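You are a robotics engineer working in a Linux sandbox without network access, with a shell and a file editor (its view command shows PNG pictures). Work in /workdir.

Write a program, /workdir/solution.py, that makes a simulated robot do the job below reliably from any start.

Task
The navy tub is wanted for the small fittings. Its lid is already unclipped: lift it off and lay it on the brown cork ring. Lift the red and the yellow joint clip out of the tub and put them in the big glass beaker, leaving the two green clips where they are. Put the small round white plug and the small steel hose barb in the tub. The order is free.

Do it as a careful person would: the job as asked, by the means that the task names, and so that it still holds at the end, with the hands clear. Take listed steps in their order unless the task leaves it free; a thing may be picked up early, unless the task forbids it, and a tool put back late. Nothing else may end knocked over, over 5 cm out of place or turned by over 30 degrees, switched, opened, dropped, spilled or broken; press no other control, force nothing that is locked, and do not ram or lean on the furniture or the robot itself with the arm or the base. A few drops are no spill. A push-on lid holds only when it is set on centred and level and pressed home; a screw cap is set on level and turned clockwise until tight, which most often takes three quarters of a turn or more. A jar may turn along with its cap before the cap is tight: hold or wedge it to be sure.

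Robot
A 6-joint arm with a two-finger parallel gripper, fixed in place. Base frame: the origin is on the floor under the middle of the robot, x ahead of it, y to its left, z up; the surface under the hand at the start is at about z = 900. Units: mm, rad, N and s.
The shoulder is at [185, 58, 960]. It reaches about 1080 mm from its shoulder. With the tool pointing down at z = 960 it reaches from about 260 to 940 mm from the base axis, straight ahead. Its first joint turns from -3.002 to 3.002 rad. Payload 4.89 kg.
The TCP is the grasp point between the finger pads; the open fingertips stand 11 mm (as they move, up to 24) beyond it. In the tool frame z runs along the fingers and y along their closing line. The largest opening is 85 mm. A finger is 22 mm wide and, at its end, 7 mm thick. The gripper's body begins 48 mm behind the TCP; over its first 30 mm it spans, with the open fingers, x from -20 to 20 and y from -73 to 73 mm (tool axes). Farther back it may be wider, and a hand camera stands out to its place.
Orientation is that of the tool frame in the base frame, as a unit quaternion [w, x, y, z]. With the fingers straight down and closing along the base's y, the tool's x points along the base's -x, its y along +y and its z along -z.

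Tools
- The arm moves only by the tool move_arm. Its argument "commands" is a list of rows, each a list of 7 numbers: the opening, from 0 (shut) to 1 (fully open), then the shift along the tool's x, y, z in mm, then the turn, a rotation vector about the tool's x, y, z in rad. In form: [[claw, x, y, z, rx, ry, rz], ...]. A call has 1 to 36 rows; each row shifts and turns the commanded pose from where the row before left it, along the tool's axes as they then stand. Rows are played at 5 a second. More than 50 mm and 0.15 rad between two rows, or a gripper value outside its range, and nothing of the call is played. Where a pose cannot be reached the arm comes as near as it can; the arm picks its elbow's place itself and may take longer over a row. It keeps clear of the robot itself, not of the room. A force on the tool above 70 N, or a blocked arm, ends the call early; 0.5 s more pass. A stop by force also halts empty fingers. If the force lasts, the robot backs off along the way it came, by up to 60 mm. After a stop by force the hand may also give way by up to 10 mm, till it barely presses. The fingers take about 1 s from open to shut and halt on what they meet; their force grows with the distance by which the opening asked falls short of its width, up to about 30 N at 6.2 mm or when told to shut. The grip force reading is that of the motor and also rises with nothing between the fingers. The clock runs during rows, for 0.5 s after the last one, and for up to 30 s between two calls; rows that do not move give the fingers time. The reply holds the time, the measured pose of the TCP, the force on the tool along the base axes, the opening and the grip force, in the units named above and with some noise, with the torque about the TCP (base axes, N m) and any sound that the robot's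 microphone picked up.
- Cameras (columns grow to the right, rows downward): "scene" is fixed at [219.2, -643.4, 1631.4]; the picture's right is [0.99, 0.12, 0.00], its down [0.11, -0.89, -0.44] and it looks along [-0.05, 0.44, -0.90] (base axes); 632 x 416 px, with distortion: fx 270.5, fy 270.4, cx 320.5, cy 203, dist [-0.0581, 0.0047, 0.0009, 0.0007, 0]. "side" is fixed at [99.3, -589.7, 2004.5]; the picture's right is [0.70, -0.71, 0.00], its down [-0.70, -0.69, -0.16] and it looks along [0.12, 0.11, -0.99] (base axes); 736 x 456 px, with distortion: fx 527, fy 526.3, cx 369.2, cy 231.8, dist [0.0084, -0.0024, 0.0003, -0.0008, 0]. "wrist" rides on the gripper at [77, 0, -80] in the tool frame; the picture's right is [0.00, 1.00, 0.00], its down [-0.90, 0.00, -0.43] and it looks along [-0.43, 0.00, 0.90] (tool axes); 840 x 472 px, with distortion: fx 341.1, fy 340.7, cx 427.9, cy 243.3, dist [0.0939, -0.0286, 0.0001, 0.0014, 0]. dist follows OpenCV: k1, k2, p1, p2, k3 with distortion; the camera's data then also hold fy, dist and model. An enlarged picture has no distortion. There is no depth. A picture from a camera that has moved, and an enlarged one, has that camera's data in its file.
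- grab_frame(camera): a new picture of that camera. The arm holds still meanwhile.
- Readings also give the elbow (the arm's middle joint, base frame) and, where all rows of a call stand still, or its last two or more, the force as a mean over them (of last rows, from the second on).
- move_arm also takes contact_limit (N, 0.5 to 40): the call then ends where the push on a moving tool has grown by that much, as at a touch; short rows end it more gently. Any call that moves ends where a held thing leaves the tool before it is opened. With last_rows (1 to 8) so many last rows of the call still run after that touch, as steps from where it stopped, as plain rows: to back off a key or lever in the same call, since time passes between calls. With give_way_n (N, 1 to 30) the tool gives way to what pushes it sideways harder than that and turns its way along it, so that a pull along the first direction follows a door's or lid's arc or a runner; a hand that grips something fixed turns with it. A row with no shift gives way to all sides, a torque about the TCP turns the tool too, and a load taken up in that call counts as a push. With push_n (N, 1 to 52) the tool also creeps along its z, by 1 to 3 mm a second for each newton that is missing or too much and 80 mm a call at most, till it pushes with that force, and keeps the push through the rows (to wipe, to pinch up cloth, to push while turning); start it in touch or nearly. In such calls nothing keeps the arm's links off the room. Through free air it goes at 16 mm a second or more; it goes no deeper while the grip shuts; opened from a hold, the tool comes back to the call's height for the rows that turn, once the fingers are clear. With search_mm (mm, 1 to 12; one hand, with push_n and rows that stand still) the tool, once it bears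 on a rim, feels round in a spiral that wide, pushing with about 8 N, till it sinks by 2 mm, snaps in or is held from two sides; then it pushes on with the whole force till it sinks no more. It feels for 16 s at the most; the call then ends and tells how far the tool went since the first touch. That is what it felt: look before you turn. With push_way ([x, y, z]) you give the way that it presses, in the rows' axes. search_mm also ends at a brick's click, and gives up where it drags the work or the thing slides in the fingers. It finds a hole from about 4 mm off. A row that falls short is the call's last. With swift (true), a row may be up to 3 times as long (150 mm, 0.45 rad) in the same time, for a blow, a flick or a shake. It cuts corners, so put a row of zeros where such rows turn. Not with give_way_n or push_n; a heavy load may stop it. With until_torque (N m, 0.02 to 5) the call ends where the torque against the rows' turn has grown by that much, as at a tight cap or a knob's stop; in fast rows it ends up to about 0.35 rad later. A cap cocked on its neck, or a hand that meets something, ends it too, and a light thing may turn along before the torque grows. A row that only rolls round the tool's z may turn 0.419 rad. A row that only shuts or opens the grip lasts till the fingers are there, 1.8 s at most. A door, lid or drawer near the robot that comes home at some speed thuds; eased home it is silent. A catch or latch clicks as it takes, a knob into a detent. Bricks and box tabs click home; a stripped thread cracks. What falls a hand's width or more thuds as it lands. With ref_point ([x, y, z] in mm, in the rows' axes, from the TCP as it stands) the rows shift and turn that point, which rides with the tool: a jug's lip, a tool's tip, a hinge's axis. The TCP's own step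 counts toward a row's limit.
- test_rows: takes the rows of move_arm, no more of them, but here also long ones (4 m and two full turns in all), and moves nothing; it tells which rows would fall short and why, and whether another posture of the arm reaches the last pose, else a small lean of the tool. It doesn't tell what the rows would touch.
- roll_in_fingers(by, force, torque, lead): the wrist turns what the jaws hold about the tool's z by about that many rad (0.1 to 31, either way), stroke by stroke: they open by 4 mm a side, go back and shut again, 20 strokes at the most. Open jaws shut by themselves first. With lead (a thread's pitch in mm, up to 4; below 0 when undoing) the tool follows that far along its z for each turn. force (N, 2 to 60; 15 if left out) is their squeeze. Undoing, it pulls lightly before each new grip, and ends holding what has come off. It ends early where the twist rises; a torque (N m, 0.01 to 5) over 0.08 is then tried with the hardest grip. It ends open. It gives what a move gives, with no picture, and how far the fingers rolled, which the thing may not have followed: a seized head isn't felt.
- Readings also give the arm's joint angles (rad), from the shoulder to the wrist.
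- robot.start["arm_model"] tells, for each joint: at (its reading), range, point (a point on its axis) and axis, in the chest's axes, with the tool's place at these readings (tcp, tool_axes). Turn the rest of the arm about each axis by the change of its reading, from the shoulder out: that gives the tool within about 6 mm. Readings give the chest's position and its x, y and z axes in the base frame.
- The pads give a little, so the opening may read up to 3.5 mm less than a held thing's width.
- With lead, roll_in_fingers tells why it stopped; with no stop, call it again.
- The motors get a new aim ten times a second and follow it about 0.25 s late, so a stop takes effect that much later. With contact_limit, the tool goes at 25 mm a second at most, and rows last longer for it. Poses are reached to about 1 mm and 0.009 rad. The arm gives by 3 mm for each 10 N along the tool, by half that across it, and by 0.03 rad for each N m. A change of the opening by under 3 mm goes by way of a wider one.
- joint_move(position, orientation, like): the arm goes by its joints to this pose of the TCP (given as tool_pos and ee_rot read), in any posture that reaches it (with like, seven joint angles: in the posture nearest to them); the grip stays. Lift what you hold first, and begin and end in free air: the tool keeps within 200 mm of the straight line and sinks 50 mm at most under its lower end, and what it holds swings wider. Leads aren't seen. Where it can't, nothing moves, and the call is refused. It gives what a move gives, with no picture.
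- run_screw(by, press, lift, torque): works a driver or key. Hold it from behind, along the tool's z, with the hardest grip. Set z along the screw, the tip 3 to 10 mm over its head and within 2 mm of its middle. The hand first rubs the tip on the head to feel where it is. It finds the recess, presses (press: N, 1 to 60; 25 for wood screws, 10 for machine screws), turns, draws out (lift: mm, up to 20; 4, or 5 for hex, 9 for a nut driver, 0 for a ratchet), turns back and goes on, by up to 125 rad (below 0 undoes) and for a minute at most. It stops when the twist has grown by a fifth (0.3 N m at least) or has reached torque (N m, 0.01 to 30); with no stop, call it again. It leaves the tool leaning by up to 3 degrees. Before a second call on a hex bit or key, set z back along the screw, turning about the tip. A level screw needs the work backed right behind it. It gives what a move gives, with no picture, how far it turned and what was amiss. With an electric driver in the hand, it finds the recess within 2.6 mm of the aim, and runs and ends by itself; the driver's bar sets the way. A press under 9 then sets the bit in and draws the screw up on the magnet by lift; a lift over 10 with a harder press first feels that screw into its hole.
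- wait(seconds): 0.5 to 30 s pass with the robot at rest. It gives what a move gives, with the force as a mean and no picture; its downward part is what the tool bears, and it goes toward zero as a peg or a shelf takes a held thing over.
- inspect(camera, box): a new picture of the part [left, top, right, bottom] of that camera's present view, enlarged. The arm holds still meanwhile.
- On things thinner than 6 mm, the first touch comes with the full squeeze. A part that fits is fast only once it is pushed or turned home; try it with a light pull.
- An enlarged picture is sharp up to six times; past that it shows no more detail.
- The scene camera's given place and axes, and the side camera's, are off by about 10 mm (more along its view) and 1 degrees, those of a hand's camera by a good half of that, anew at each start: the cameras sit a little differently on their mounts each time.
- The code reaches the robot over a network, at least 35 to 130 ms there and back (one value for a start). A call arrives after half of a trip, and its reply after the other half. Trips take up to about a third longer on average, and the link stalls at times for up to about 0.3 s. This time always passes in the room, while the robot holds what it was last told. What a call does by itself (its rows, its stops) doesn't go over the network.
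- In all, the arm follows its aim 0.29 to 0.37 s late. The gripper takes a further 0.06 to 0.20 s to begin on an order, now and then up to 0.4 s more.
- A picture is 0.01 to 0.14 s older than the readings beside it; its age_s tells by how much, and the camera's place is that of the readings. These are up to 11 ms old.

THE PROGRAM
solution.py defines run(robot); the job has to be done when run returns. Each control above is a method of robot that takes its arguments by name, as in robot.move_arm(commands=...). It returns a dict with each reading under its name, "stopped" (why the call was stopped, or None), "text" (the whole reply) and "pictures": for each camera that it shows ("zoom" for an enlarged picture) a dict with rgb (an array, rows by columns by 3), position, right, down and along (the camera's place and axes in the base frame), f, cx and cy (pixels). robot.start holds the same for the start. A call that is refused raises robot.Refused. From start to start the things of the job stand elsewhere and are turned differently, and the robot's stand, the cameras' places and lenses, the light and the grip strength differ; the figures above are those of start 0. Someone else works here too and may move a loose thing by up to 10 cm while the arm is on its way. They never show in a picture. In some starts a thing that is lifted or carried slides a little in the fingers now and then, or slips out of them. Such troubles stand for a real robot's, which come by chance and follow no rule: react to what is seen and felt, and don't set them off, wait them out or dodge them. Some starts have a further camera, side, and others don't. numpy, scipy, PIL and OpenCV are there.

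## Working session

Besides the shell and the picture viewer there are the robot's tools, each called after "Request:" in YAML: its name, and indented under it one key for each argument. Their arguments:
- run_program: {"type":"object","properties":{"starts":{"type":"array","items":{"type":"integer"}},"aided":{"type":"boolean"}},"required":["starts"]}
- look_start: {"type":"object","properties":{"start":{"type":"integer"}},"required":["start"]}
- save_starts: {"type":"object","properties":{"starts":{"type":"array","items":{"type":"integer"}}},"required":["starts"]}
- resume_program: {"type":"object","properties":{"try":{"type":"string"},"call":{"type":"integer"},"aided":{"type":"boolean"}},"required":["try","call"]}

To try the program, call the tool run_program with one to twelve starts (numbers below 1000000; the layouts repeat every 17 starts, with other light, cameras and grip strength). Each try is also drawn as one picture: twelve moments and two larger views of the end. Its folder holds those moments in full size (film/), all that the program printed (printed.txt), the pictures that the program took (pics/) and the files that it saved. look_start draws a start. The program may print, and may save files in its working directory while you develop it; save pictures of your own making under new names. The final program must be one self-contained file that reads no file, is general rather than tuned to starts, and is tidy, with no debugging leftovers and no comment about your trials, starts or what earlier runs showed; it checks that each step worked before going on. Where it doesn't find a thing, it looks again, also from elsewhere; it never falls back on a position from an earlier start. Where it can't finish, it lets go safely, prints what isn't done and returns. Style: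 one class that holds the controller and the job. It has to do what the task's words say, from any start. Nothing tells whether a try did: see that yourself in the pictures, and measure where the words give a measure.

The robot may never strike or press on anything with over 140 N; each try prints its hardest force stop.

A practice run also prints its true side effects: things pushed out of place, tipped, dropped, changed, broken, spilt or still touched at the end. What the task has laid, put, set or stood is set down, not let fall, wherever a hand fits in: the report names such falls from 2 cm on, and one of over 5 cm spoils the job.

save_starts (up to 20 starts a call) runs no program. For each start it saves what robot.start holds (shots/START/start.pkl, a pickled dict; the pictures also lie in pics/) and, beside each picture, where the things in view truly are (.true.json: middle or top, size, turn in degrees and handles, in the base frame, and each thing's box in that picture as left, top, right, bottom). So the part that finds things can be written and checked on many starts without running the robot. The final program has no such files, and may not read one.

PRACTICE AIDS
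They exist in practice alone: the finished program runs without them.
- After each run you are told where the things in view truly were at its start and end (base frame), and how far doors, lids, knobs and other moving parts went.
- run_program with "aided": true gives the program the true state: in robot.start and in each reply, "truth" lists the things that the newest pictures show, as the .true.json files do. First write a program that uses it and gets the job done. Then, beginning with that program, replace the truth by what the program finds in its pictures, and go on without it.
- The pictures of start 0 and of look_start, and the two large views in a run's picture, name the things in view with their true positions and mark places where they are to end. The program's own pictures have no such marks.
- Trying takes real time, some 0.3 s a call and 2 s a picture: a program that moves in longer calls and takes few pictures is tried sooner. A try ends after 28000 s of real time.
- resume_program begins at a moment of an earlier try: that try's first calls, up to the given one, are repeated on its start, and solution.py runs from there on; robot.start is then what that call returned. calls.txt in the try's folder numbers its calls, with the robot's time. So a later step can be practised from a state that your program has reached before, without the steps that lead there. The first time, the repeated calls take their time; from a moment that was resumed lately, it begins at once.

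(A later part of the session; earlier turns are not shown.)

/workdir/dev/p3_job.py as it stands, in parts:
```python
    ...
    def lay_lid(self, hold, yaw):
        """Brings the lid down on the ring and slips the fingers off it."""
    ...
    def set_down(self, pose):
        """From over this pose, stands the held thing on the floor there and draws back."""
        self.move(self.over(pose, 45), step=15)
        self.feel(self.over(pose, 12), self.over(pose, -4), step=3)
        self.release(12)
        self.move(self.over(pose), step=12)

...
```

Request:
run_program:
  starts: [23,27,28,29,30,31,32,33]
  aided: true

```text
start 23: the program ran to its end; ended at 320 s after 169 calls; force stops 0; side effects: none; picture: runs/020_start23/film.png
truly, at the start (base frame, mm): navy tub lid middle [597.0, -618.0, 943.0], turned -135.0 degrees; cork ring middle [504.0, -514.0, 915.0], turned 45.0 degrees; big beaker middle [287.0, -518.0, 960.0], turned 80.0 degrees; white blanking plug middle [351.0, -421.0, 910.0], turned 23.0 degrees; navy clip tub middle [613.0, -631.0, 920.0], turned -132.0 degrees; steel hose barb middle [417.0, -284.0, 913.0], turned 48.0 degrees; yellow vent valve middle [713.0, -355.0, 1259.0], turned to 0.0 degrees (shut 0.0, open 90.0)
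truly, at the end (base frame, mm): navy tub lid middle [495.0, -518.0, 933.0], turned -134.0 degrees; cork ring middle [504.0, -514.0, 915.0], turned 45.0 degrees; joint clip middle [267.0, -519.0, 916.0], turned 156.0 degrees; big beaker middle [287.0, -518.0, 960.0], turned 80.0 degrees; joint clip middle [278.0, -527.0, 913.0], turned -126.0 degrees; white blanking plug middle [597.0, -603.0, 914.0], turned 46.0 degrees; navy clip tub middle [613.0, -631.0, 920.0], turned -132.0 degrees; steel hose barb middle [622.0, -651.0, 917.0], turned 11.0 degrees; marker pen middle [580.0, -325.0, 909.0], turned -110.0 degrees; yellow vent valve middle [713.0, -355.0, 1259.0], turned to 0.0 degrees (shut 0.0, open 90.0)
truly, parts that move: yellow vent valve turns from 0 (shut) to 90 (open) degrees: 0 at the start, 0 to 0 on the way, 0 at the end; red vacuum valve turns from 0 (shut) to 90 (open) degrees: 0 at the start, 0 to 0 on the way, 0 at the end; stirrer dial turns from 0 (shut) to 270 (open) degrees: 0 at the start, 0 to 0 on the way, 0 at the end; hose flange clamp wing nut turns from 0 (shut) to 180 (open) degrees: -0 at the start, -0 to -0 on the way, -0 at the end; mantle heat switch turns from 0 (shut) to 24 (open) degrees: -0 at the start, -0 to -0 on the way, -0 at the end
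5 done

start 27: the program ran to its end; ended at 218 s after 112 calls; force stops 0; side effects: none; picture: runs/020_start27/film.png
truly, at the start (base frame, mm): navy tub lid middle [859.0, 35.0, 943.0], turned -90.0 degrees; cork ring middle [668.0, -33.0, 915.0], turned -115.0 degrees; big beaker middle [378.0, -226.0, 960.0], turned 125.0 degrees; white blanking plug middle [359.0, -19.0, 910.0], turned -19.0 degrees; navy clip tub middle [880.0, 37.0, 920.0], turned -87.0 degrees; steel hose barb middle [447.0, 19.0, 913.0], turned -162.0 degrees
truly, at the end (base frame, mm): navy tub lid middle [670.0, -34.0, 933.0], turned -90.0 degrees; cork ring middle [668.0, -33.0, 915.0], turned -115.0 degrees; joint clip middle [375.0, -203.0, 913.0], turned -165.0 degrees; big beaker middle [378.0, -226.0, 960.0], turned 125.0 degrees; joint clip middle [397.0, -227.0, 916.0], turned 179.0 degrees; white blanking plug middle [837.0, 75.0, 914.0], turned -10.0 degrees; navy clip tub middle [880.0, 37.0, 920.0], turned -87.0 degrees; steel hose barb middle [881.0, 37.0, 917.0], turned 167.0 degrees; marker pen middle [640.0, 230.0, 909.0], turned -65.0 degrees; yellow vent valve middle [755.0, 303.0, 1259.0], turned to 0.0 degrees (shut 0.0, open 90.0)
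truly, parts that move: yellow vent valve turns from 0 (shut) to 90 (open) degrees: 0 at the start, 0 to 0 on the way, 0 at the end; red vacuum valve turns from 0 (shut) to 90 (open) degrees: 0 at the start, 0 to 0 on the way, 0 at the end; black joint clamp turns from 0 (shut) to 100 (open) degrees: 0 at the start, 0 to 0 on the way, 0 at the end; joint clamp lock screw turns from 0 (shut) to 180 (open) degrees: 0 at the start, 0 to 0 on the way, 0 at the end; stirrer dial turns from 0 (shut) to 270 (open) degrees: 0 at the start, 0 to 0 on the way, 0 at the end; hose flange clamp wing nut turns from 0 (shut) to 180 (open) degrees: -0 at the start, -0 to -0 on the way, -0 at the end; small flange clamp wing nut turns from 0 (shut) to 180 (open) degrees: -0 at the start, -0 to -0 on the way, -0 at the end; big flange clamp turns from 0 (shut) to 60 (open) degrees: -0 at the start, -0 to -0 on the way, -0 at the end
5 done

start 28: the program ran to its end; ended at 267 s after 131 calls; force stops 0; side effects: none; picture: runs/020_start28/film.png
truly, at the start (base frame, mm): navy tub lid middle [859.0, -65.0, 943.0], turned -90.0 degrees; cork ring middle [691.0, -214.0, 915.0], turned 115.0 degrees; big beaker middle [541.0, -398.0, 960.0], turned -17.0 degrees; white blanking plug middle [483.0, -270.0, 910.0], turned 117.0 degrees; navy clip tub middle [880.0, -63.0, 920.0], turned -87.0 degrees; steel hose barb middle [339.0, 36.0, 913.0], turned 164.0 degrees
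truly, at the end (base frame, mm): navy tub lid middle [693.0, -216.0, 933.0], turned -91.0 degrees; cork ring middle [691.0, -214.0, 915.0], turned 115.0 degrees; joint clip middle [535.0, -421.0, 913.0], turned -62.0 degrees; big beaker middle [541.0, -399.0, 960.0], turned -17.0 degrees; joint clip middle [531.0, -380.0, 913.0], turned -46.0 degrees; white blanking plug middle [920.0, -55.0, 914.0], turned -171.0 degrees; navy clip tub middle [876.0, -57.0, 920.0], turned -87.0 degrees; steel hose barb middle [866.0, -48.0, 917.0], turned 154.0 degrees; marker pen middle [640.0, 130.0, 909.0], turned -65.0 degrees; yellow vent valve middle [755.0, 203.0, 1259.0], turned to 0.0 degrees (shut 0.0, open 90.0)
truly, parts that move: yellow vent valve turns from 0 (shut) to 90 (open) degrees: 0 at the start, 0 to 0 on the way, 0 at the end; red vacuum valve turns from 0 (shut) to 90 (open) degrees: 0 at the start, 0 to 0 on the way, 0 at the end; black joint clamp turns from 0 (shut) to 100 (open) degrees: 0 at the start, 0 to 0 on the way, 0 at the end; stirrer dial turns from 0 (shut) to 270 (open) degrees: 0 at the start, 0 to 0 on the way, 0 at the end; hose flange clamp wing nut turns from 0 (shut) to 180 (open) degrees: -0 at the start, -0 to -0 on the way, -0 at the end; big flange clamp turns from 0 (shut) to 60 (open) degrees: -0 at the start, -0 to -0 on the way, -0 at the end; mantle heat switch turns from 0 (shut) to 24 (open) degrees: -0 at the start, -0 to -0 on the way, -0 at the end
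5 done

start 29: the program ran to its end; ended at 221 s after 112 calls; force stops 0; side effects: none; picture: runs/020_start29/film.png
truly, at the start (base frame, mm): navy tub lid middle [859.0, -15.0, 943.0], turned -90.0 degrees; cork ring middle [581.0, -81.0, 915.0], turned -88.0 degrees; big beaker middle [401.0, -153.0, 960.0], turned -50.0 degrees; white blanking plug middle [404.0, 19.0, 910.0], turned -123.0 degrees; navy clip tub middle [880.0, -13.0, 920.0], turned -87.0 degrees; steel hose barb middle [358.0, 87.0, 913.0], turned -178.0 degrees; yellow vent valve middle [755.0, 253.0, 1259.0], turned to 0.0 degrees (shut 0.0, open 90.0)
truly, at the end (base frame, mm): navy tub lid middle [583.0, -82.0, 933.0], turned -125.0 degrees; cork ring middle [581.0, -81.0, 915.0], turned -88.0 degrees; joint clip middle [386.0, -150.0, 913.0], turned 136.0 degrees; big beaker middle [401.0, -153.0, 960.0], turned -50.0 degrees; joint clip middle [401.0, -134.0, 916.0], turned 49.0 degrees; white blanking plug middle [923.0, -32.0, 914.0], turned -128.0 degrees; navy clip tub middle [880.0, -13.0, 920.0], turned -87.0 degrees; steel hose barb middle [879.0, -14.0, 917.0], turned 178.0 degrees; marker pen middle [640.0, 180.0, 909.0], turned -65.0 degrees; yellow vent valve middle [755.0, 253.0, 1259.0], turned to 0.0 degrees (shut 0.0, open 90.0)
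truly, parts that move: yellow vent valve turns from 0 (shut) to 90 (open) degrees: 0 at the start, 0 to 0 on the way, 0 at the end; red vacuum valve turns from 0 (shut) to 90 (open) degrees: 0 at the start, 0 to 0 on the way, 0 at the end; black joint clamp turns from 0 (shut) to 100 (open) degrees: 0 at the start, 0 to 0 on the way, 0 at the end; stirrer dial turns from 0 (shut) to 270 (open) degrees: 0 at the start, 0 to 0 on the way, 0 at the end; hose flange clamp wing nut turns from 0 (shut) to 180 (open) degrees: -0 at the start, -0 to -0 on the way, -0 at the end; mantle heat switch turns from 0 (shut) to 24 (open) degrees: -0 at the start, -0 to -0 on the way, -0 at the end; joint clamp lock screw turns from 0 (shut) to 180 (open) degrees: 0 at the start, 0 to 0 on the way, 0 at the end
5 done

start 30: the program ran to its end; ended at 265 s after 134 calls; force stops 0; side effects: none; picture: runs/020_start30/film.png
truly, at the start (base frame, mm): navy tub lid middle [561.0, -582.0, 943.0], turned -135.0 degrees; cork ring middle [383.0, -450.0, 915.0], turned -132.0 degrees; big beaker middle [92.0, -554.0, 960.0], turned -36.0 degrees; white blanking plug middle [336.0, -258.0, 910.0], turned -137.0 degrees; navy clip tub middle [578.0, -596.0, 920.0], turned -132.0 degrees; steel hose barb middle [436.0, -310.0, 913.0], turned -51.0 degrees; yellow vent valve middle [677.0, -320.0, 1259.0], turned to 0.0 degrees (shut 0.0, open 90.0); red vacuum valve middle [747.0, -322.0, 1268.0], turned to 0.0 degrees (shut 0.0, open 90.0); marker pen middle [545.0, -290.0, 909.0], turned -110.0 degrees
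truly, at the end (base frame, mm): navy tub lid middle [384.0, -453.0, 933.0], turned -115.0 degrees; cork ring middle [383.0, -450.0, 915.0], turned -132.0 degrees; joint clip middle [99.0, -532.0, 913.0], turned -31.0 degrees; big beaker middle [92.0, -554.0, 960.0], turned -36.0 degrees; joint clip middle [111.0, -566.0, 916.0], turned -22.0 degrees; white blanking plug middle [576.0, -537.0, 914.0], turned -145.0 degrees; navy clip tub middle [578.0, -596.0, 920.0], turned -132.0 degrees; steel hose barb middle [580.0, -596.0, 917.0], turned -49.0 degrees; marker pen middle [545.0, -290.0, 909.0], turned -110.0 degrees; yellow vent valve middle [677.0, -320.0, 1259.0], turned to 0.0 degrees (shut 0.0, open 90.0)
truly, parts that move: yellow vent valve turns from 0 (shut) to 90 (open) degrees: 0 at the start, 0 to 0 on the way, 0 at the end; red vacuum valve turns from 0 (shut) to 90 (open) degrees: 0 at the start, 0 to 0 on the way, 0 at the end; black joint clamp turns from 0 (shut) to 100 (open) degrees: 0 at the start, 0 to 0 on the way, 0 at the end; stirrer dial turns from 0 (shut) to 270 (open) degrees: 0 at the start, 0 to 0 on the way, 0 at the end; hose flange clamp wing nut turns from 0 (shut) to 180 (open) degrees: -0 at the start, -0 to -0 on the way, -0 at the end; mantle heat switch turns from 0 (shut) to 24 (open) degrees: -0 at the start, -0 to -0 on the way, -0 at the end
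5 done

start 31: the program ran to its end; ended at 347 s after 161 calls; force stops 0; side effects: none; picture: runs/020_start31/film.png
truly, at the start (base frame, mm): navy tub lid middle [859.0, -15.0, 943.0], turned -90.0 degrees; cork ring middle [713.0, -183.0, 915.0], turned 178.0 degrees; big beaker middle [401.0, -263.0, 960.0], turned -14.0 degrees; white blanking plug middle [528.0, -313.0, 910.0], turned 7.0 degrees; navy clip tub middle [880.0, -13.0, 920.0], turned -87.0 degrees; steel hose barb middle [560.0, 112.0, 913.0], turned -54.0 degrees; yellow vent valve middle [755.0, 253.0, 1259.0], turned to 0.0 degrees (shut 0.0, open 90.0); marker pen middle [640.0, 180.0, 909.0], turned -65.0 degrees; red vacuum valve middle [806.0, 300.0, 1268.0], turned to 0.0 degrees (shut 0.0, open 90.0)
truly, at the end (base frame, mm): navy tub lid middle [855.0, -29.0, 943.0], turned -95.0 degrees; cork ring middle [713.0, -183.0, 915.0], turned 178.0 degrees; big beaker middle [401.0, -263.0, 960.0], turned -14.0 degrees; white blanking plug middle [528.0, -313.0, 910.0], turned 7.0 degrees; navy clip tub middle [880.0, -13.0, 920.0], turned -87.0 degrees; steel hose barb middle [560.0, 112.0, 913.0], turned -54.0 degrees; marker pen middle [640.0, 180.0, 909.0], turned -65.0 degrees; yellow vent valve middle [755.0, 253.0, 1259.0], turned to 0.0 degrees (shut 0.0, open 90.0); black joint clamp middle [780.0, -440.0, 1133.0], turned to 0.0 degrees (shut 0.0, open 100.0); joint clamp lock screw middle [772.0, -463.0, 1134.0], turned to 0.0 degrees (shut 0.0, open 180.0); blue shop towel middle [763.0, -378.0, 900.0], its own corners [[640.0, -290.0, 901.0], [646.0, -475.0, 900.0], [886.0, -466.0, 900.0], [880.0, -282.0, 900.0]], 100% lying open; receiving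 flask middle [817.0, -443.0, 1059.0], turned -90.0 degrees; hose flange clamp wing nut middle [745.0, -384.0, 1460.0], turned to -0.0 degrees (shut 0.0, open 180.0)
truly, parts that move: yellow vent valve turns from 0 (shut) to 90 (open) degrees: 0 at the start, 0 to 0 on the way, 0 at the end; red vacuum valve turns from 0 (shut) to 90 (open) degrees: 0 at the start, 0 to 0 on the way, 0 at the end; black joint clamp turns from 0 (shut) to 100 (open) degrees: 0 at the start, 0 to 0 on the way, 0 at the end; stirrer dial turns from 0 (shut) to 270 (open) degrees: 0 at the start, 0 to 0 on the way, 0 at the end; hose flange clamp wing nut turns from 0 (shut) to 180 (open) degrees: -0 at the start, -0 to -0 on the way, -0 at the end; small flange clamp wing nut turns from 0 (shut) to 180 (open) degrees: -0 at the start, -0 to -0 on the way, -0 at the end; big flange clamp turns from 0 (shut) to 60 (open) degrees: -0 at the start, -0 to -0 on the way, -0 at the end; mantle heat switch turns from 0 (shut) to 24 (open) degrees: -0 at the start, -0 to -0 on the way, -0 at the end
0 done

start 32: the program ran to its end; ended at 266 s after 136 calls; force stops 0; side effects: none; picture: runs/020_start32/film.png
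truly, at the start (base frame, mm): navy tub lid middle [561.0, -653.0, 943.0], turned -135.0 degrees; cork ring middle [447.0, -559.0, 915.0], turned -149.0 degrees; big beaker middle [56.0, -743.0, 960.0], turned 163.0 degrees; white blanking plug middle [293.0, -474.0, 910.0], turned -96.0 degrees; navy clip tub middle [578.0, -667.0, 920.0], turned -132.0 degrees; steel hose barb middle [373.0, -296.0, 913.0], turned 139.0 degrees; yellow vent valve middle [677.0, -390.0, 1259.0], turned to 0.0 degrees (shut 0.0, open 90.0); red vacuum valve middle [747.0, -393.0, 1268.0], turned to 0.0 degrees (shut 0.0, open 90.0); marker pen middle [544.0, -361.0, 909.0], turned -110.0 degrees
truly, at the end (base frame, mm): navy tub lid middle [447.0, -562.0, 933.0], turned -136.0 degrees; cork ring middle [447.0, -559.0, 915.0], turned -149.0 degrees; joint clip middle [38.0, -753.0, 918.0], turned -65.0 degrees; big beaker middle [56.0, -743.0, 960.0], turned 163.0 degrees; joint clip middle [38.0, -724.0, 919.0], turned 167.0 degrees; white blanking plug middle [570.0, -646.0, 914.0], turned -82.0 degrees; navy clip tub middle [578.0, -667.0, 920.0], turned -132.0 degrees; steel hose barb middle [594.0, -696.0, 917.0], turned 128.0 degrees; marker pen middle [544.0, -361.0, 909.0], turned -110.0 degrees; yellow vent valve middle [677.0, -390.0, 1259.0], turned to 0.0 degrees (shut 0.0, open 90.0)
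truly, parts that move: yellow vent valve turns from 0 (shut) to 90 (open) degrees: 0 at the start, 0 to 0 on the way, 0 at the end; red vacuum valve turns from 0 (shut) to 90 (open) degrees: 0 at the start, 0 to 0 on the way, 0 at the end; black joint clamp turns from 0 (shut) to 100 (open) degrees: 0 at the start, 0 to 0 on the way, 0 at the end; joint clamp lock screw turns from 0 (shut) to 180 (open) degrees: 0 at the start, 0 to 0 on the way, 0 at the end; stirrer dial turns from 0 (shut) to 270 (open) degrees: 0 at the start, 0 to 0 on the way, 0 at the end; hose flange clamp wing nut turns from 0 (shut) to 180 (open) degrees: -0 at the start, -0 to -0 on the way, -0 at the end; small flange clamp wing nut turns from 0 (shut) to 180 (open) degrees: -0 at the start, -0 to -0 on the way, -0 at the end; big flange clamp turns from 0 (shut) to 60 (open) degrees: -0 at the start, -0 to -0 on the way, -0 at the end
5 done

start 33: the program ran to its end; ended at 215 s after 112 calls; force stops 0; side effects: none; picture: runs/020_start33/film.png
truly, at the start (base frame, mm): navy tub lid middle [561.0, -582.0, 943.0], turned -135.0 degrees; cork ring middle [390.0, -449.0, 915.0], turned 61.0 degrees; big beaker middle [55.0, -659.0, 960.0], turned -27.0 degrees; white blanking plug middle [371.0, -322.0, 910.0], turned 158.0 degrees; navy clip tub middle [578.0, -596.0, 920.0], turned -132.0 degrees; steel hose barb middle [335.0, -191.0, 913.0], turned -92.0 degrees; hose flange clamp wing nut middle [220.0, -763.0, 1460.0], turned to -0.0 degrees (shut 0.0, open 180.0); black joint clamp middle [205.0, -828.0, 1133.0], turned to 0.0 degrees (shut 0.0, open 100.0); joint clamp lock screw middle [183.0, -838.0, 1134.0], turned to 0.0 degrees (shut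 0.0, open 180.0)
truly, at the end (base frame, mm): navy tub lid middle [390.0, -456.0, 933.0], turned -175.0 degrees; cork ring middle [390.0, -449.0, 915.0], turned 61.0 degrees; joint clip middle [34.0, -655.0, 916.0], turned 113.0 degrees; big beaker middle [55.0, -659.0, 960.0], turned -26.0 degrees; joint clip middle [62.0, -637.0, 916.0], turned 176.0 degrees; white blanking plug middle [576.0, -539.0, 914.0], turned 158.0 degrees; navy clip tub middle [578.0, -596.0, 920.0], turned -132.0 degrees; steel hose barb middle [581.0, -598.0, 917.0], turned -109.0 degrees; marker pen middle [544.0, -290.0, 909.0], turned -110.0 degrees; yellow vent valve middle [677.0, -320.0, 1259.0], turned to 0.0 degrees (shut 0.0, open 90.0)
truly, parts that move: hose flange clamp wing nut turns from 0 (shut) to 180 (open) degrees: -0 at the start, -0 to -0 on the way, -0 at the end; black joint clamp turns from 0 (shut) to 100 (open) degrees: 0 at the start, 0 to 0 on the way, 0 at the end; joint clamp lock screw turns from 0 (shut) to 180 (open) degrees: 0 at the start, 0 to 0 on the way, 0 at the end; yellow vent valve turns from 0 (shut) to 90 (open) degrees: 0 at the start, 0 to 0 on the way, 0 at the end; red vacuum valve turns from 0 (shut) to 90 (open) degrees: 0 at the start, 0 to 0 on the way, 0 at the end; stirrer dial turns from 0 (shut) to 270 (open) degrees: 0 at the start, 0 to 0 on the way, 0 at the end; small flange clamp wing nut turns from 0 (shut) to 180 (open) degrees: -0 at the start, -0 to -0 on the way, -0 at the end; big flange clamp turns from 0 (shut) to 60 (open) degrees: -0 at the start, -0 to -0 on the way, -0 at the end
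5 done
```

```bash
cd /workdir; cat > dev/ev.sh <<'E'
for d in "$@"; do echo "== $d $(grep END $d/log.txt | cut -c1-12) rounds $(grep -c ROUND $d/log.txt)"; grep -v '^\. ' $d/log.txt | grep -E 'STOP|SOUND|Trouble|Not done|left out|route gap|Error|\(moved|ERR ([7-9]|[0-9][0-9]+)\.' | grep -v 'fittings\|find_site\|Trouble: .*held thing\|set_down.*force on the tool changed\|lay_lid.*force on the tool changed' | sed 's/; the commanded pose[^[]*/ /; s/stopped in row [0-9]*: //; s/the force on the tool changed by as much as was asked/TOUCH/' | cut -c1-150; done
E
bash dev/ev.sh runs/020_* | grep -v '^$' | head -90
```

```text
== runs/020_start23 END t 320.0  rounds 4
Trouble: there is no room for the lid on the ring.
Trouble: the yellow clip is not in the fingers.
  STOP t 198.6 ['pick', 'pick'] the held thing left the tool [ 416. -284.  988.]
== runs/020_start27 END t 217.9  rounds 2
== runs/020_start28 END t 267.1  rounds 3
  STOP t 92.0 ['pick', 'pick'] TOUCH [890. -81. 942.]
Trouble: the fingers met something on their way down to the red clip.
== runs/020_start29 END t 220.5  rounds 2
  see lid take_stock [850. -15. 940.] 0.91 ERR 9.2 [-9.2  0.1]
== runs/020_start30 END t 264.8  rounds 3
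  ring lift_lid (0.55, 'ERR 11.6 [ 3.6 11.1]')
  STOP t 170.2 ['put_in_tub', 'travel'] the held thing left the tool [ 407. -355.  994.]
  STOP t 254.2 ['put_in_tub', 'set_down'] the held thing left the tool [ 576. -538.  949.]
== runs/020_start31 END t 346.7  rounds 6
  route gap -1000.0 to [ 671. -253. 1026.]
Trouble: there is no free way.
  route gap -1000.0 to [ 674. -255. 1026.]
Trouble: there is no free way.
  route gap -1000.0 to [ 673. -255. 1026.]
Trouble: there is no free way.
  route gap -1000.0 to [ 673. -254. 1026.]
Trouble: there is no free way.
  route gap -1000.0 to [ 672. -254. 1026.]
Trouble: there is no free way.
  route gap -1000.0 to [ 671. -254. 1026.]
Trouble: there is no free way.
Not done: the lid on the cork ring; the red clip in the beaker; the yellow clip in the beaker; the plug in the tub; the hose barb in the tub.
== runs/020_start32 END t 266.1  rounds 3
  see lid check_lid [ 444. -555.  930.] 0.99 ERR 7.8 [-7.4  2.5]
  (moved steel hose barb [373.0, -296.0, 913.0] [458.0, -328.0, 913.0] 0 )
Trouble: the barb is not in the fingers.
  see lid check_lid [ 444. -556.  930.] 1.0 ERR 7.2 [-6.9  2.1]
== runs/020_start33 END t 215.0  rounds 2
```

```bash
cd /workdir; grep -v '^\. ' runs/020_start31/log.txt | head -14 | cut -c1-150;  grep -v '^\. ' runs/020_start23/log.txt | head -22 | cut -c1-170; grep -B8 -A3 'met something' runs/020_start28/log.txt | cut -c1-170; grep -B7 'yellow clip is not in' runs/020_start23/log.txt | cut -c1-170
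```

```text
ROUND 0 t 0.0 []
  see lid find_site [860. -15. 940.] 0 ERR 1.0 [ 1.  -0.2]
  see lid take_stock [859. -15. 940.] 0.97 ERR 0.5 [0.3 0.4]
  ring take_stock (0.95, 'ERR 1.7 [-1.6  0.7]')
  see ring take_stock [ 711. -182.  900.] 0.95 ERR 1.7 [-1.6  0.7]
  see beaker take_stock [ 402. -263.  900.] 0.99 ERR 1.1 [ 1.  -0.4]
  spots [([-324, 126], 0.99, ['barb']), ([-356, -298], 0.91, ['plug']), ([-206, 144], 0.45, []), ([10, 64], 0.31, []), ([-272, 248], 0.3, [])]
  lift plan [0.0, -0.0, 1.0] 23
  ring lift_lid None
  see lid lift_lid [858. -14. 940.] 1.0 ERR 1.3 [-0.7  1.1]
  lay plan [ 0.  0. 30.] 60
  route gap -1000.0 to [ 671. -253. 1026.]
Trouble: there is no free way.
ROUND 1 t 53.8 []
ROUND 0 t 0.0 []
  see lid find_site [ 585. -625.  940.] 0 ERR 13.8 [-12.   -6.8]
  see lid take_stock [ 595. -620.  940.] 1.0 ERR 2.5 [ 0.1 -2.5]
  ring take_stock (0.76, 'ERR 1.5 [ 1.1 -1. ]')
  see ring take_stock [ 504. -516.  900.] 0.76 ERR 1.5 [ 1.1 -1. ]
  see beaker take_stock [ 286. -517.  900.] 0.91 ERR 1.9 [-1.9 -0.1]
  spots [([-386, 112], 0.96, ['barb']), ([-336, -30], 0.72, ['plug']), ([-212, 126], 0.32, [])]
  lift plan [-72.0, 0.0, 1.0] 36
  ring lift_lid (0.48, 'ERR 3.3 [-0.6  3.2]')
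  see lid lift_lid [ 598. -617.  940.] 0.88 ERR 1.7 [0.1 1.7]
Trouble: there is no room for the lid on the ring.
ROUND 1 t 54.1 []
  see lid take_stock [ 598. -617.  940.] 0.99 ERR 1.5 [ 1.2 -0.8]
  ring take_stock (0.72, 'ERR 2.4 [ 1.7 -1.7]')
  see ring take_stock [ 504. -516.  900.] 0.72 ERR 2.4 [ 1.7 -1.7]
  see beaker take_stock [ 285. -517.  900.] 0.89 ERR 1.9 [-1.9 -0.2]
  spots [([-386, 112], 0.98, ['barb']), ([-334, -32], 0.66, ['plug']), ([-272, 250], 0.32, [])]
  lift plan [72.0, -0.42, 1.0] 23
  ring lift_lid (0.72, 'ERR 6.4 [-0.5  6.4]')
  see lid lift_lid [ 599. -615.  940.] 1.0 ERR 1.5 [0.3 1.4]
  lay plan [-8. -0. 30.] 0
  ring lay_lid (0.47, 'ERR 5.6 [-1.2  5.5]')
  see tub look_in_tub [878. -63. 900.] 0.95 ERR 1.6 [-1.6 -0.2]
  fittings look_in_tub {}
  grasp plan red clip ERR 1.2 [ 0.9 -0.7] swing 0 lean 16 55.0 5.7
. 87.1 pick travel move [874. -80. 996.] e [-1.   0.8  0.4] 3 ask 55 w 54.8 F [0.5, -0.2, -0.2]
. 89.1 pick pick move [878. -80. 980.] e [-1.5  0.5 -0.3] 3 ask 55 w 54.8 F [-0.3, -0.1, -0.1]
  STOP t 92.0 ['pick', 'pick'] stopped in row 11: the force on the tool changed by as much as was asked; the commanded pose now lies on the r [890. -81. 942.]
. 92.0 pick pick feel [890. -81. 942.] e [-3.3  1.6 10.1] 3 ask 55 w 55.3 F [-0.4, 0.0, 0.6]
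. 94.2 pick pick move [875. -82. 995.] e [-0.5 -1.3 -0.1] 3 ask 55 w 55.3 F [-0.3, -0.6, -0.2]
Trouble: the fingers met something on their way down to the red clip.
. 96.1 look_in_tub travel move [ 879.  -79. 1001.] e [ 0.2 -0.4  0.6] 6 ask 85 w 85.3 F [-0.8, -0.2, -0.1]
  see tub look_in_tub [878. -63. 900.] 0.95 ERR 1.7 [-1.7 -0.3]
  fittings look_in_tub {}
  fittings look_in_tub {}
  grasp plan yellow clip ERR 2.7 [-2.  -1.8] swing 0 lean 10 55.0 14.9
. 172.2 pick travel move [ 602. -592.  997.] e [-0.5 -1.1  0.3] 3 ask 55 w 55.2 F [0.0, 0.2, 0.0]
. 174.1 pick pick move [ 603. -594.  981.] e [-0.2 -0.6  0.5] 3 ask 55 w 55.2 F [0.2, 1.1, 0.5]
. 176.7 pick pick feel [ 609. -600.  932.] e [-0.4 -0.3  0.1] 5 ask 55 w 55.2 F [-0.2, -0.3, 0.6]
. 178.2 pick pick grip [ 609. -600.  932.] e [-0.4 -0.3  0.2] 3 ask 0 w 0.0 F [-0.4, 0.9, -0.6]
. 180.4 pick pick move [ 602. -592.  997.] e [-0.2 -0.4  0.6] 3 ask 0 w 0.0 F [0.7, 0.2, 0.4]
Trouble: the yellow clip is not in the fingers.
```

```bash
cd /workdir && ls dev && wc -l dev/p*.py dev/d_*.py && cat dev/build.sh && cat dev/p0_head.py
```

```text
b0.py
base.py
build.sh
c0.py
cal0.py
cal1.py
cal2.py
cov.py
d_aided.py
d_drop.py
d_exp.py
d_log.py
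data.py
e1.py
e2.py
e3.py
e4.py
ev.sh
geo.py
hose.py
kin.py
m0.png
m12.png
m6.png
mast.py
mk.py
mont.py
mounts.pkl
off.py
old
p0_head.py
p1_arm.py
p2_see.py
p3_job.py
p9_tail.py
s1.py
s2.py
s3.py
st.py
summ.py
t.png
t1.py
t10.py
t11.py
t12.py
t13.py
t14.py
t15.py
t16.py
t17.py
t18.py
t19.py
t1b.py
t2.png
t2.py
t20.py
t21.py
t22.py
t3.py
t4.py
t5.py
t6.py
t7.py
t8.py
t9.py
tile.py
vt.py
  209 dev/p0_head.py
  259 dev/p1_arm.py
  293 dev/p2_see.py
  526 dev/p3_job.py
    4 dev/p9_tail.py
  129 dev/d_aided.py
   18 dev/d_drop.py
   13 dev/d_exp.py
   68 dev/d_log.py
 1519 total
cd /workdir/dev; if [ "$1" = dev ]; then T=d_log.py; else T=p9_tail.py; fi; cat p0_head.py p1_arm.py p2_see.py p3_job.py $T > ../solution.py; python -m py_compile ../solution.py
"""Lay the tub's lid on the cork ring, move the red and the yellow clip into the
beaker, and put the plug and the hose barb in the tub.  Units: mm, rad, N, s."""

from contextlib import suppress
from itertools import product

import cv2
import numpy as np
from scipy import ndimage, optimize
from scipy.spatial.transform import Rotation

UP = np.array([0.0, 0.0, 1.0])
BENCH = 900.0
FULL_OPEN = 85.0

# Sizes of the things: half length, half width, corner radius, height.
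LID = (105.5, 78.0, 20.0, 6.0)
LID_SHIFT = 21.0  # the unclipped lid overhangs the tub's front by this much
TUB = (103.5, 76.0, 18.0, 40.0)
TUB_FLOOR = 4.0
RING = (56.0, 56.0, 56.0, 30.0)
BEAKER = (44.5, 44.5, 44.5, 120.0)
BEAKER_BORE = 41.0
BEAKER_LINES = ((43.5, 119.0, 90), (34.0, 2.0, 40))  # its rim and its foot: radius, height, points
CLIP = (16.5, 16.5, 16.5, 18.0)
FITTING = (14.0, 14.0, 14.0, 26.0)  # the plug or the barb, however it lies

CLIPS = ("red clip", "yellow clip")
FITTINGS = ("plug", "barb")
BIG = ("lid", "tub", "ring", "beaker")
STEPS = {"lid": "the lid on the cork ring", "red clip": "the red clip in the beaker",
         "yellow clip": "the yellow clip in the beaker", "plug": "the plug in the tub",
         "barb": "the hose barb in the tub"}

# Fixed lab gear over the bench, as chains of balls: (behind the tub's place, left of it,
# height over the bench, radius).  The vacuum hose, its valves, and the evaporator.
GEAR = (((-118, -300, 579, 27), (-157, -175, 582, 27), (-146, -100, 551, 27), (-117, 0, 479, 27),
         (-83, 100, 404, 27), (-50, 200, 356, 27), (-37, 275, 332, 27)),
        ((-140, 266, 355, 30), (-60, 310, 360, 45), (-40, 270, 0, 20)),
        ((-63, -430, 160, 75), (-63, -430, 600, 90)),
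        ((-60, -640, 40, 170), (-60, -640, 160, 150)))
GATE = (-90, -110, 0)  # the hose is high over this place

# The parts of the bench that the gear leaves free: middle, then half length and half width.
FREE_BENCH = ({"pos": (-370, -115, 0), "size": (385, 200, 0, 0), "yaw": 0.0},
              {"pos": (-50, -95, 0), "size": (295, 150, 0, 0), "yaw": 0.0})

# Where the hand stands to look over the bench: behind the tub's place, left of it, height, facing.
STATIONS = ((-490, 150, 300, -0.7), (-360, 100, 230, 0.1), (-480, -100, 300, 0.0), (-360, -290, 230, -0.25),
            (-440, -330, 270, 0.6))

# The robot's own mast stops the first joint (wrist drawn in, wrist far out); its head is a ball.
MAST_STOP = (-1.83, -1.915)
HEAD = (-70.0, -200.0, 1570.0, 188.0)

# Straight stretches of an open finger's outline in the tool frame: from, to, outward, points.
FINGER_EDGES = (((11, 43.5, 8.2), (11, 48.5, 8.2), (0, 0, 1), 14), ((11, 49.6, 6.5), (11, 49.6, 2.5), (0, 1, 0), 5),
                ((11, 53.3, -8), (11, 53.3, -23), (0, 1, 0), 10), ((6, 42.5, 10), (-3, 42.5, 10), (0, 0, 1), 10),
                ((-9.2, 42.5, 2), (-9.2, 42.5, -20), (-1, 0, 0), 16))

# Weights across an outline, in steps of half a pixel, that find a rising edge and a line.
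STEP = np.array([-0.5, -0.5, 0, 0, 0, 0.5, 0.5])
LINE = np.array([0.3, 0.4, 0.3])

# Hue from and to (degrees), least saturation, least brightness.
COLOURS = {"navy": (212, 265, 0.45, 18), "cork": (2, 33, 0.5, 10), "red clip": (-22, 11, 0.58, 40),
           "yellow clip": (34, 62, 0.66, 40), "green clip": (85, 160, 0.36, 22)}

PINCH_DEPTH = 16.0  # how far the pads reach over the lid's edge
PINCH_OPEN = 26.0
LIKELY, SURE = 0.47, 0.83  # scores from which a shape is taken for a fitting
NO_LOAD = np.zeros((0, 4))


class Trouble(Exception):
    """A step did not work; the job looks again and tries anew."""


def unit(v):
    return np.asarray(v, float) / np.linalg.norm(v)


def heading(angle):
    return np.array([np.cos(angle), np.sin(angle), 0.0])


def bearing(v):
    return float(np.arctan2(v[1], v[0]))


def wrap(angle):
    return (angle + np.pi) % (2 * np.pi) - np.pi


def turn(axis, angle):
    return Rotation.from_rotvec(np.asarray(axis, float) * angle).as_matrix()


def at_height(p, z):
    return np.array([p[0], p[1], z], float)


def apart(a, b):
    return float(np.hypot(a[0] - b[0], a[1] - b[1]))


def tip_reach(width):
    """How far the fingertips stand beyond the TCP at this opening."""
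    return np.sqrt(57.5 ** 2 - (width / 2 - 5.7) ** 2) - 33.0


def thing_at(pos, size, yaw=0.0):
    """A thing: the middle of its underside, its size, and the way across its width."""
    return {"pos": pos, "size": size, "yaw": yaw}


def placed(thing, place):
    """The thing at another place (x, y, yaw) of the same height."""
    return thing_at(at_height(place, thing["pos"][2]), thing["size"], place[2])


def outline(size, count):
    """Points round a rounded box, with x across its width and y along its length."""
    length, width, corner, _ = size
    angles = np.linspace(0, np.pi / 2, 9)
    arcs = [np.column_stack([np.cos(angles + k * np.pi / 2), np.sin(angles + k * np.pi / 2)]) * corner
            + np.array([width - corner, length - corner]) * signs
            for k, signs in enumerate(((1, 1), (-1, 1), (-1, -1), (1, -1)))]
    loop = np.vstack(arcs + [arcs[0][:1]])
    marks = np.concatenate([[0], np.cumsum(np.linalg.norm(np.diff(loop, axis=0), axis=1))])
    spots = np.linspace(0, marks[-1], count, endpoint=False)
    return np.column_stack([np.interp(spots, marks, loop[:, 0]), np.interp(spots, marks, loop[:, 1]), spots * 0])


def gap_aside(thing, points):
    """Level distances from points to a thing's outline; below zero inside it."""
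    length, width, corner, _ = thing["size"]
    d = points - thing["pos"]
    x = np.abs(d @ heading(thing["yaw"] + np.pi / 2)) - length + corner
    y = np.abs(d @ heading(thing["yaw"])) - width + corner
    return np.hypot(np.maximum(x, 0), np.maximum(y, 0)) + np.minimum(np.maximum(x, y), 0) - corner


def gap_to(thing, points, hollow=False):
    """Distances from points to an upright thing, or to its walls alone."""
    flat, height = gap_aside(thing, points), points[:, 2] - thing["pos"][2]
    if hollow:
        flat = np.abs(flat + 1.5) - 1.5
    over = np.maximum(height - thing["size"][3], -height)
    return np.hypot(np.maximum(flat, 0), np.maximum(over, 0)) + np.minimum(np.maximum(flat, over), 0)


def project(view, points):
    """The pixels of points in a view; NaN behind the camera."""
    d = (points - view["pos"]) @ view["rot"]
    xy = d[..., :2] / np.where(d[..., 2:] > 5, d[..., 2:], np.nan)
    r = np.minimum((xy ** 2).sum(-1, keepdims=True), 3.0)
    k1, k2, p1, p2, k3 = view["dist"]
    skew = np.array([p2, p1])
    bent = xy * (1 + k1 * r + k2 * r ** 2 + k3 * r ** 3 + 2 * (xy @ skew)[..., None]) + r * skew
    return view["centre"] + view["focal"] * bent


def tinted(view, colour):
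    """1 where the view shows this colour, else 0."""
    low, high, saturation, brightness = COLOURS[colour]
    hue, sat, value = cv2.split(cv2.cvtColor(view["rgb"], cv2.COLOR_RGB2HSV))
    return (((hue - low) % 360 < high - low) & (sat > saturation) & (value > brightness)).astype(np.float32)


def plan_grid(centre, reach, step):
    """A level square of points round centre, at its height."""
    offsets = np.arange(-int(reach / step), int(reach / step) + 1) * step
    return np.dstack([*np.meshgrid(offsets, offsets), np.zeros((len(offsets),) * 2)]) + centre


def lay_flat(view, image, grid):
    """The image as a map over the grid; NaN where the view does not show it."""
    return read_off(image + view["blind"], project(view, grid)).astype(np.float32)


def plan_radii(reach, step):
    return np.linalg.norm(plan_grid(np.zeros(3), reach, step), axis=2)


def disc(radius):
    return (plan_radii(radius, 1.0) <= radius + 0.3).astype(np.uint8)


def correlate(plan, template):
    return cv2.filter2D(np.nan_to_num(plan).astype(np.float32), -1, template.astype(np.float32),
                        borderType=cv2.BORDER_CONSTANT)


def mean_under(plan, template):
    """At each point of a map, its mean under a template laid there."""
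    return correlate(plan, template / template.sum())


def peak(grid, score):
    return grid.reshape(-1, 3)[score.argmax()]


def read_off(image, pixels):
    """The image's values at these pixels; NaN outside it."""
    pixels = np.nan_to_num(pixels, nan=-9.0)
    return ndimage.map_coordinates(image, [pixels[..., 1], pixels[..., 0]], order=1, cval=np.nan)
```

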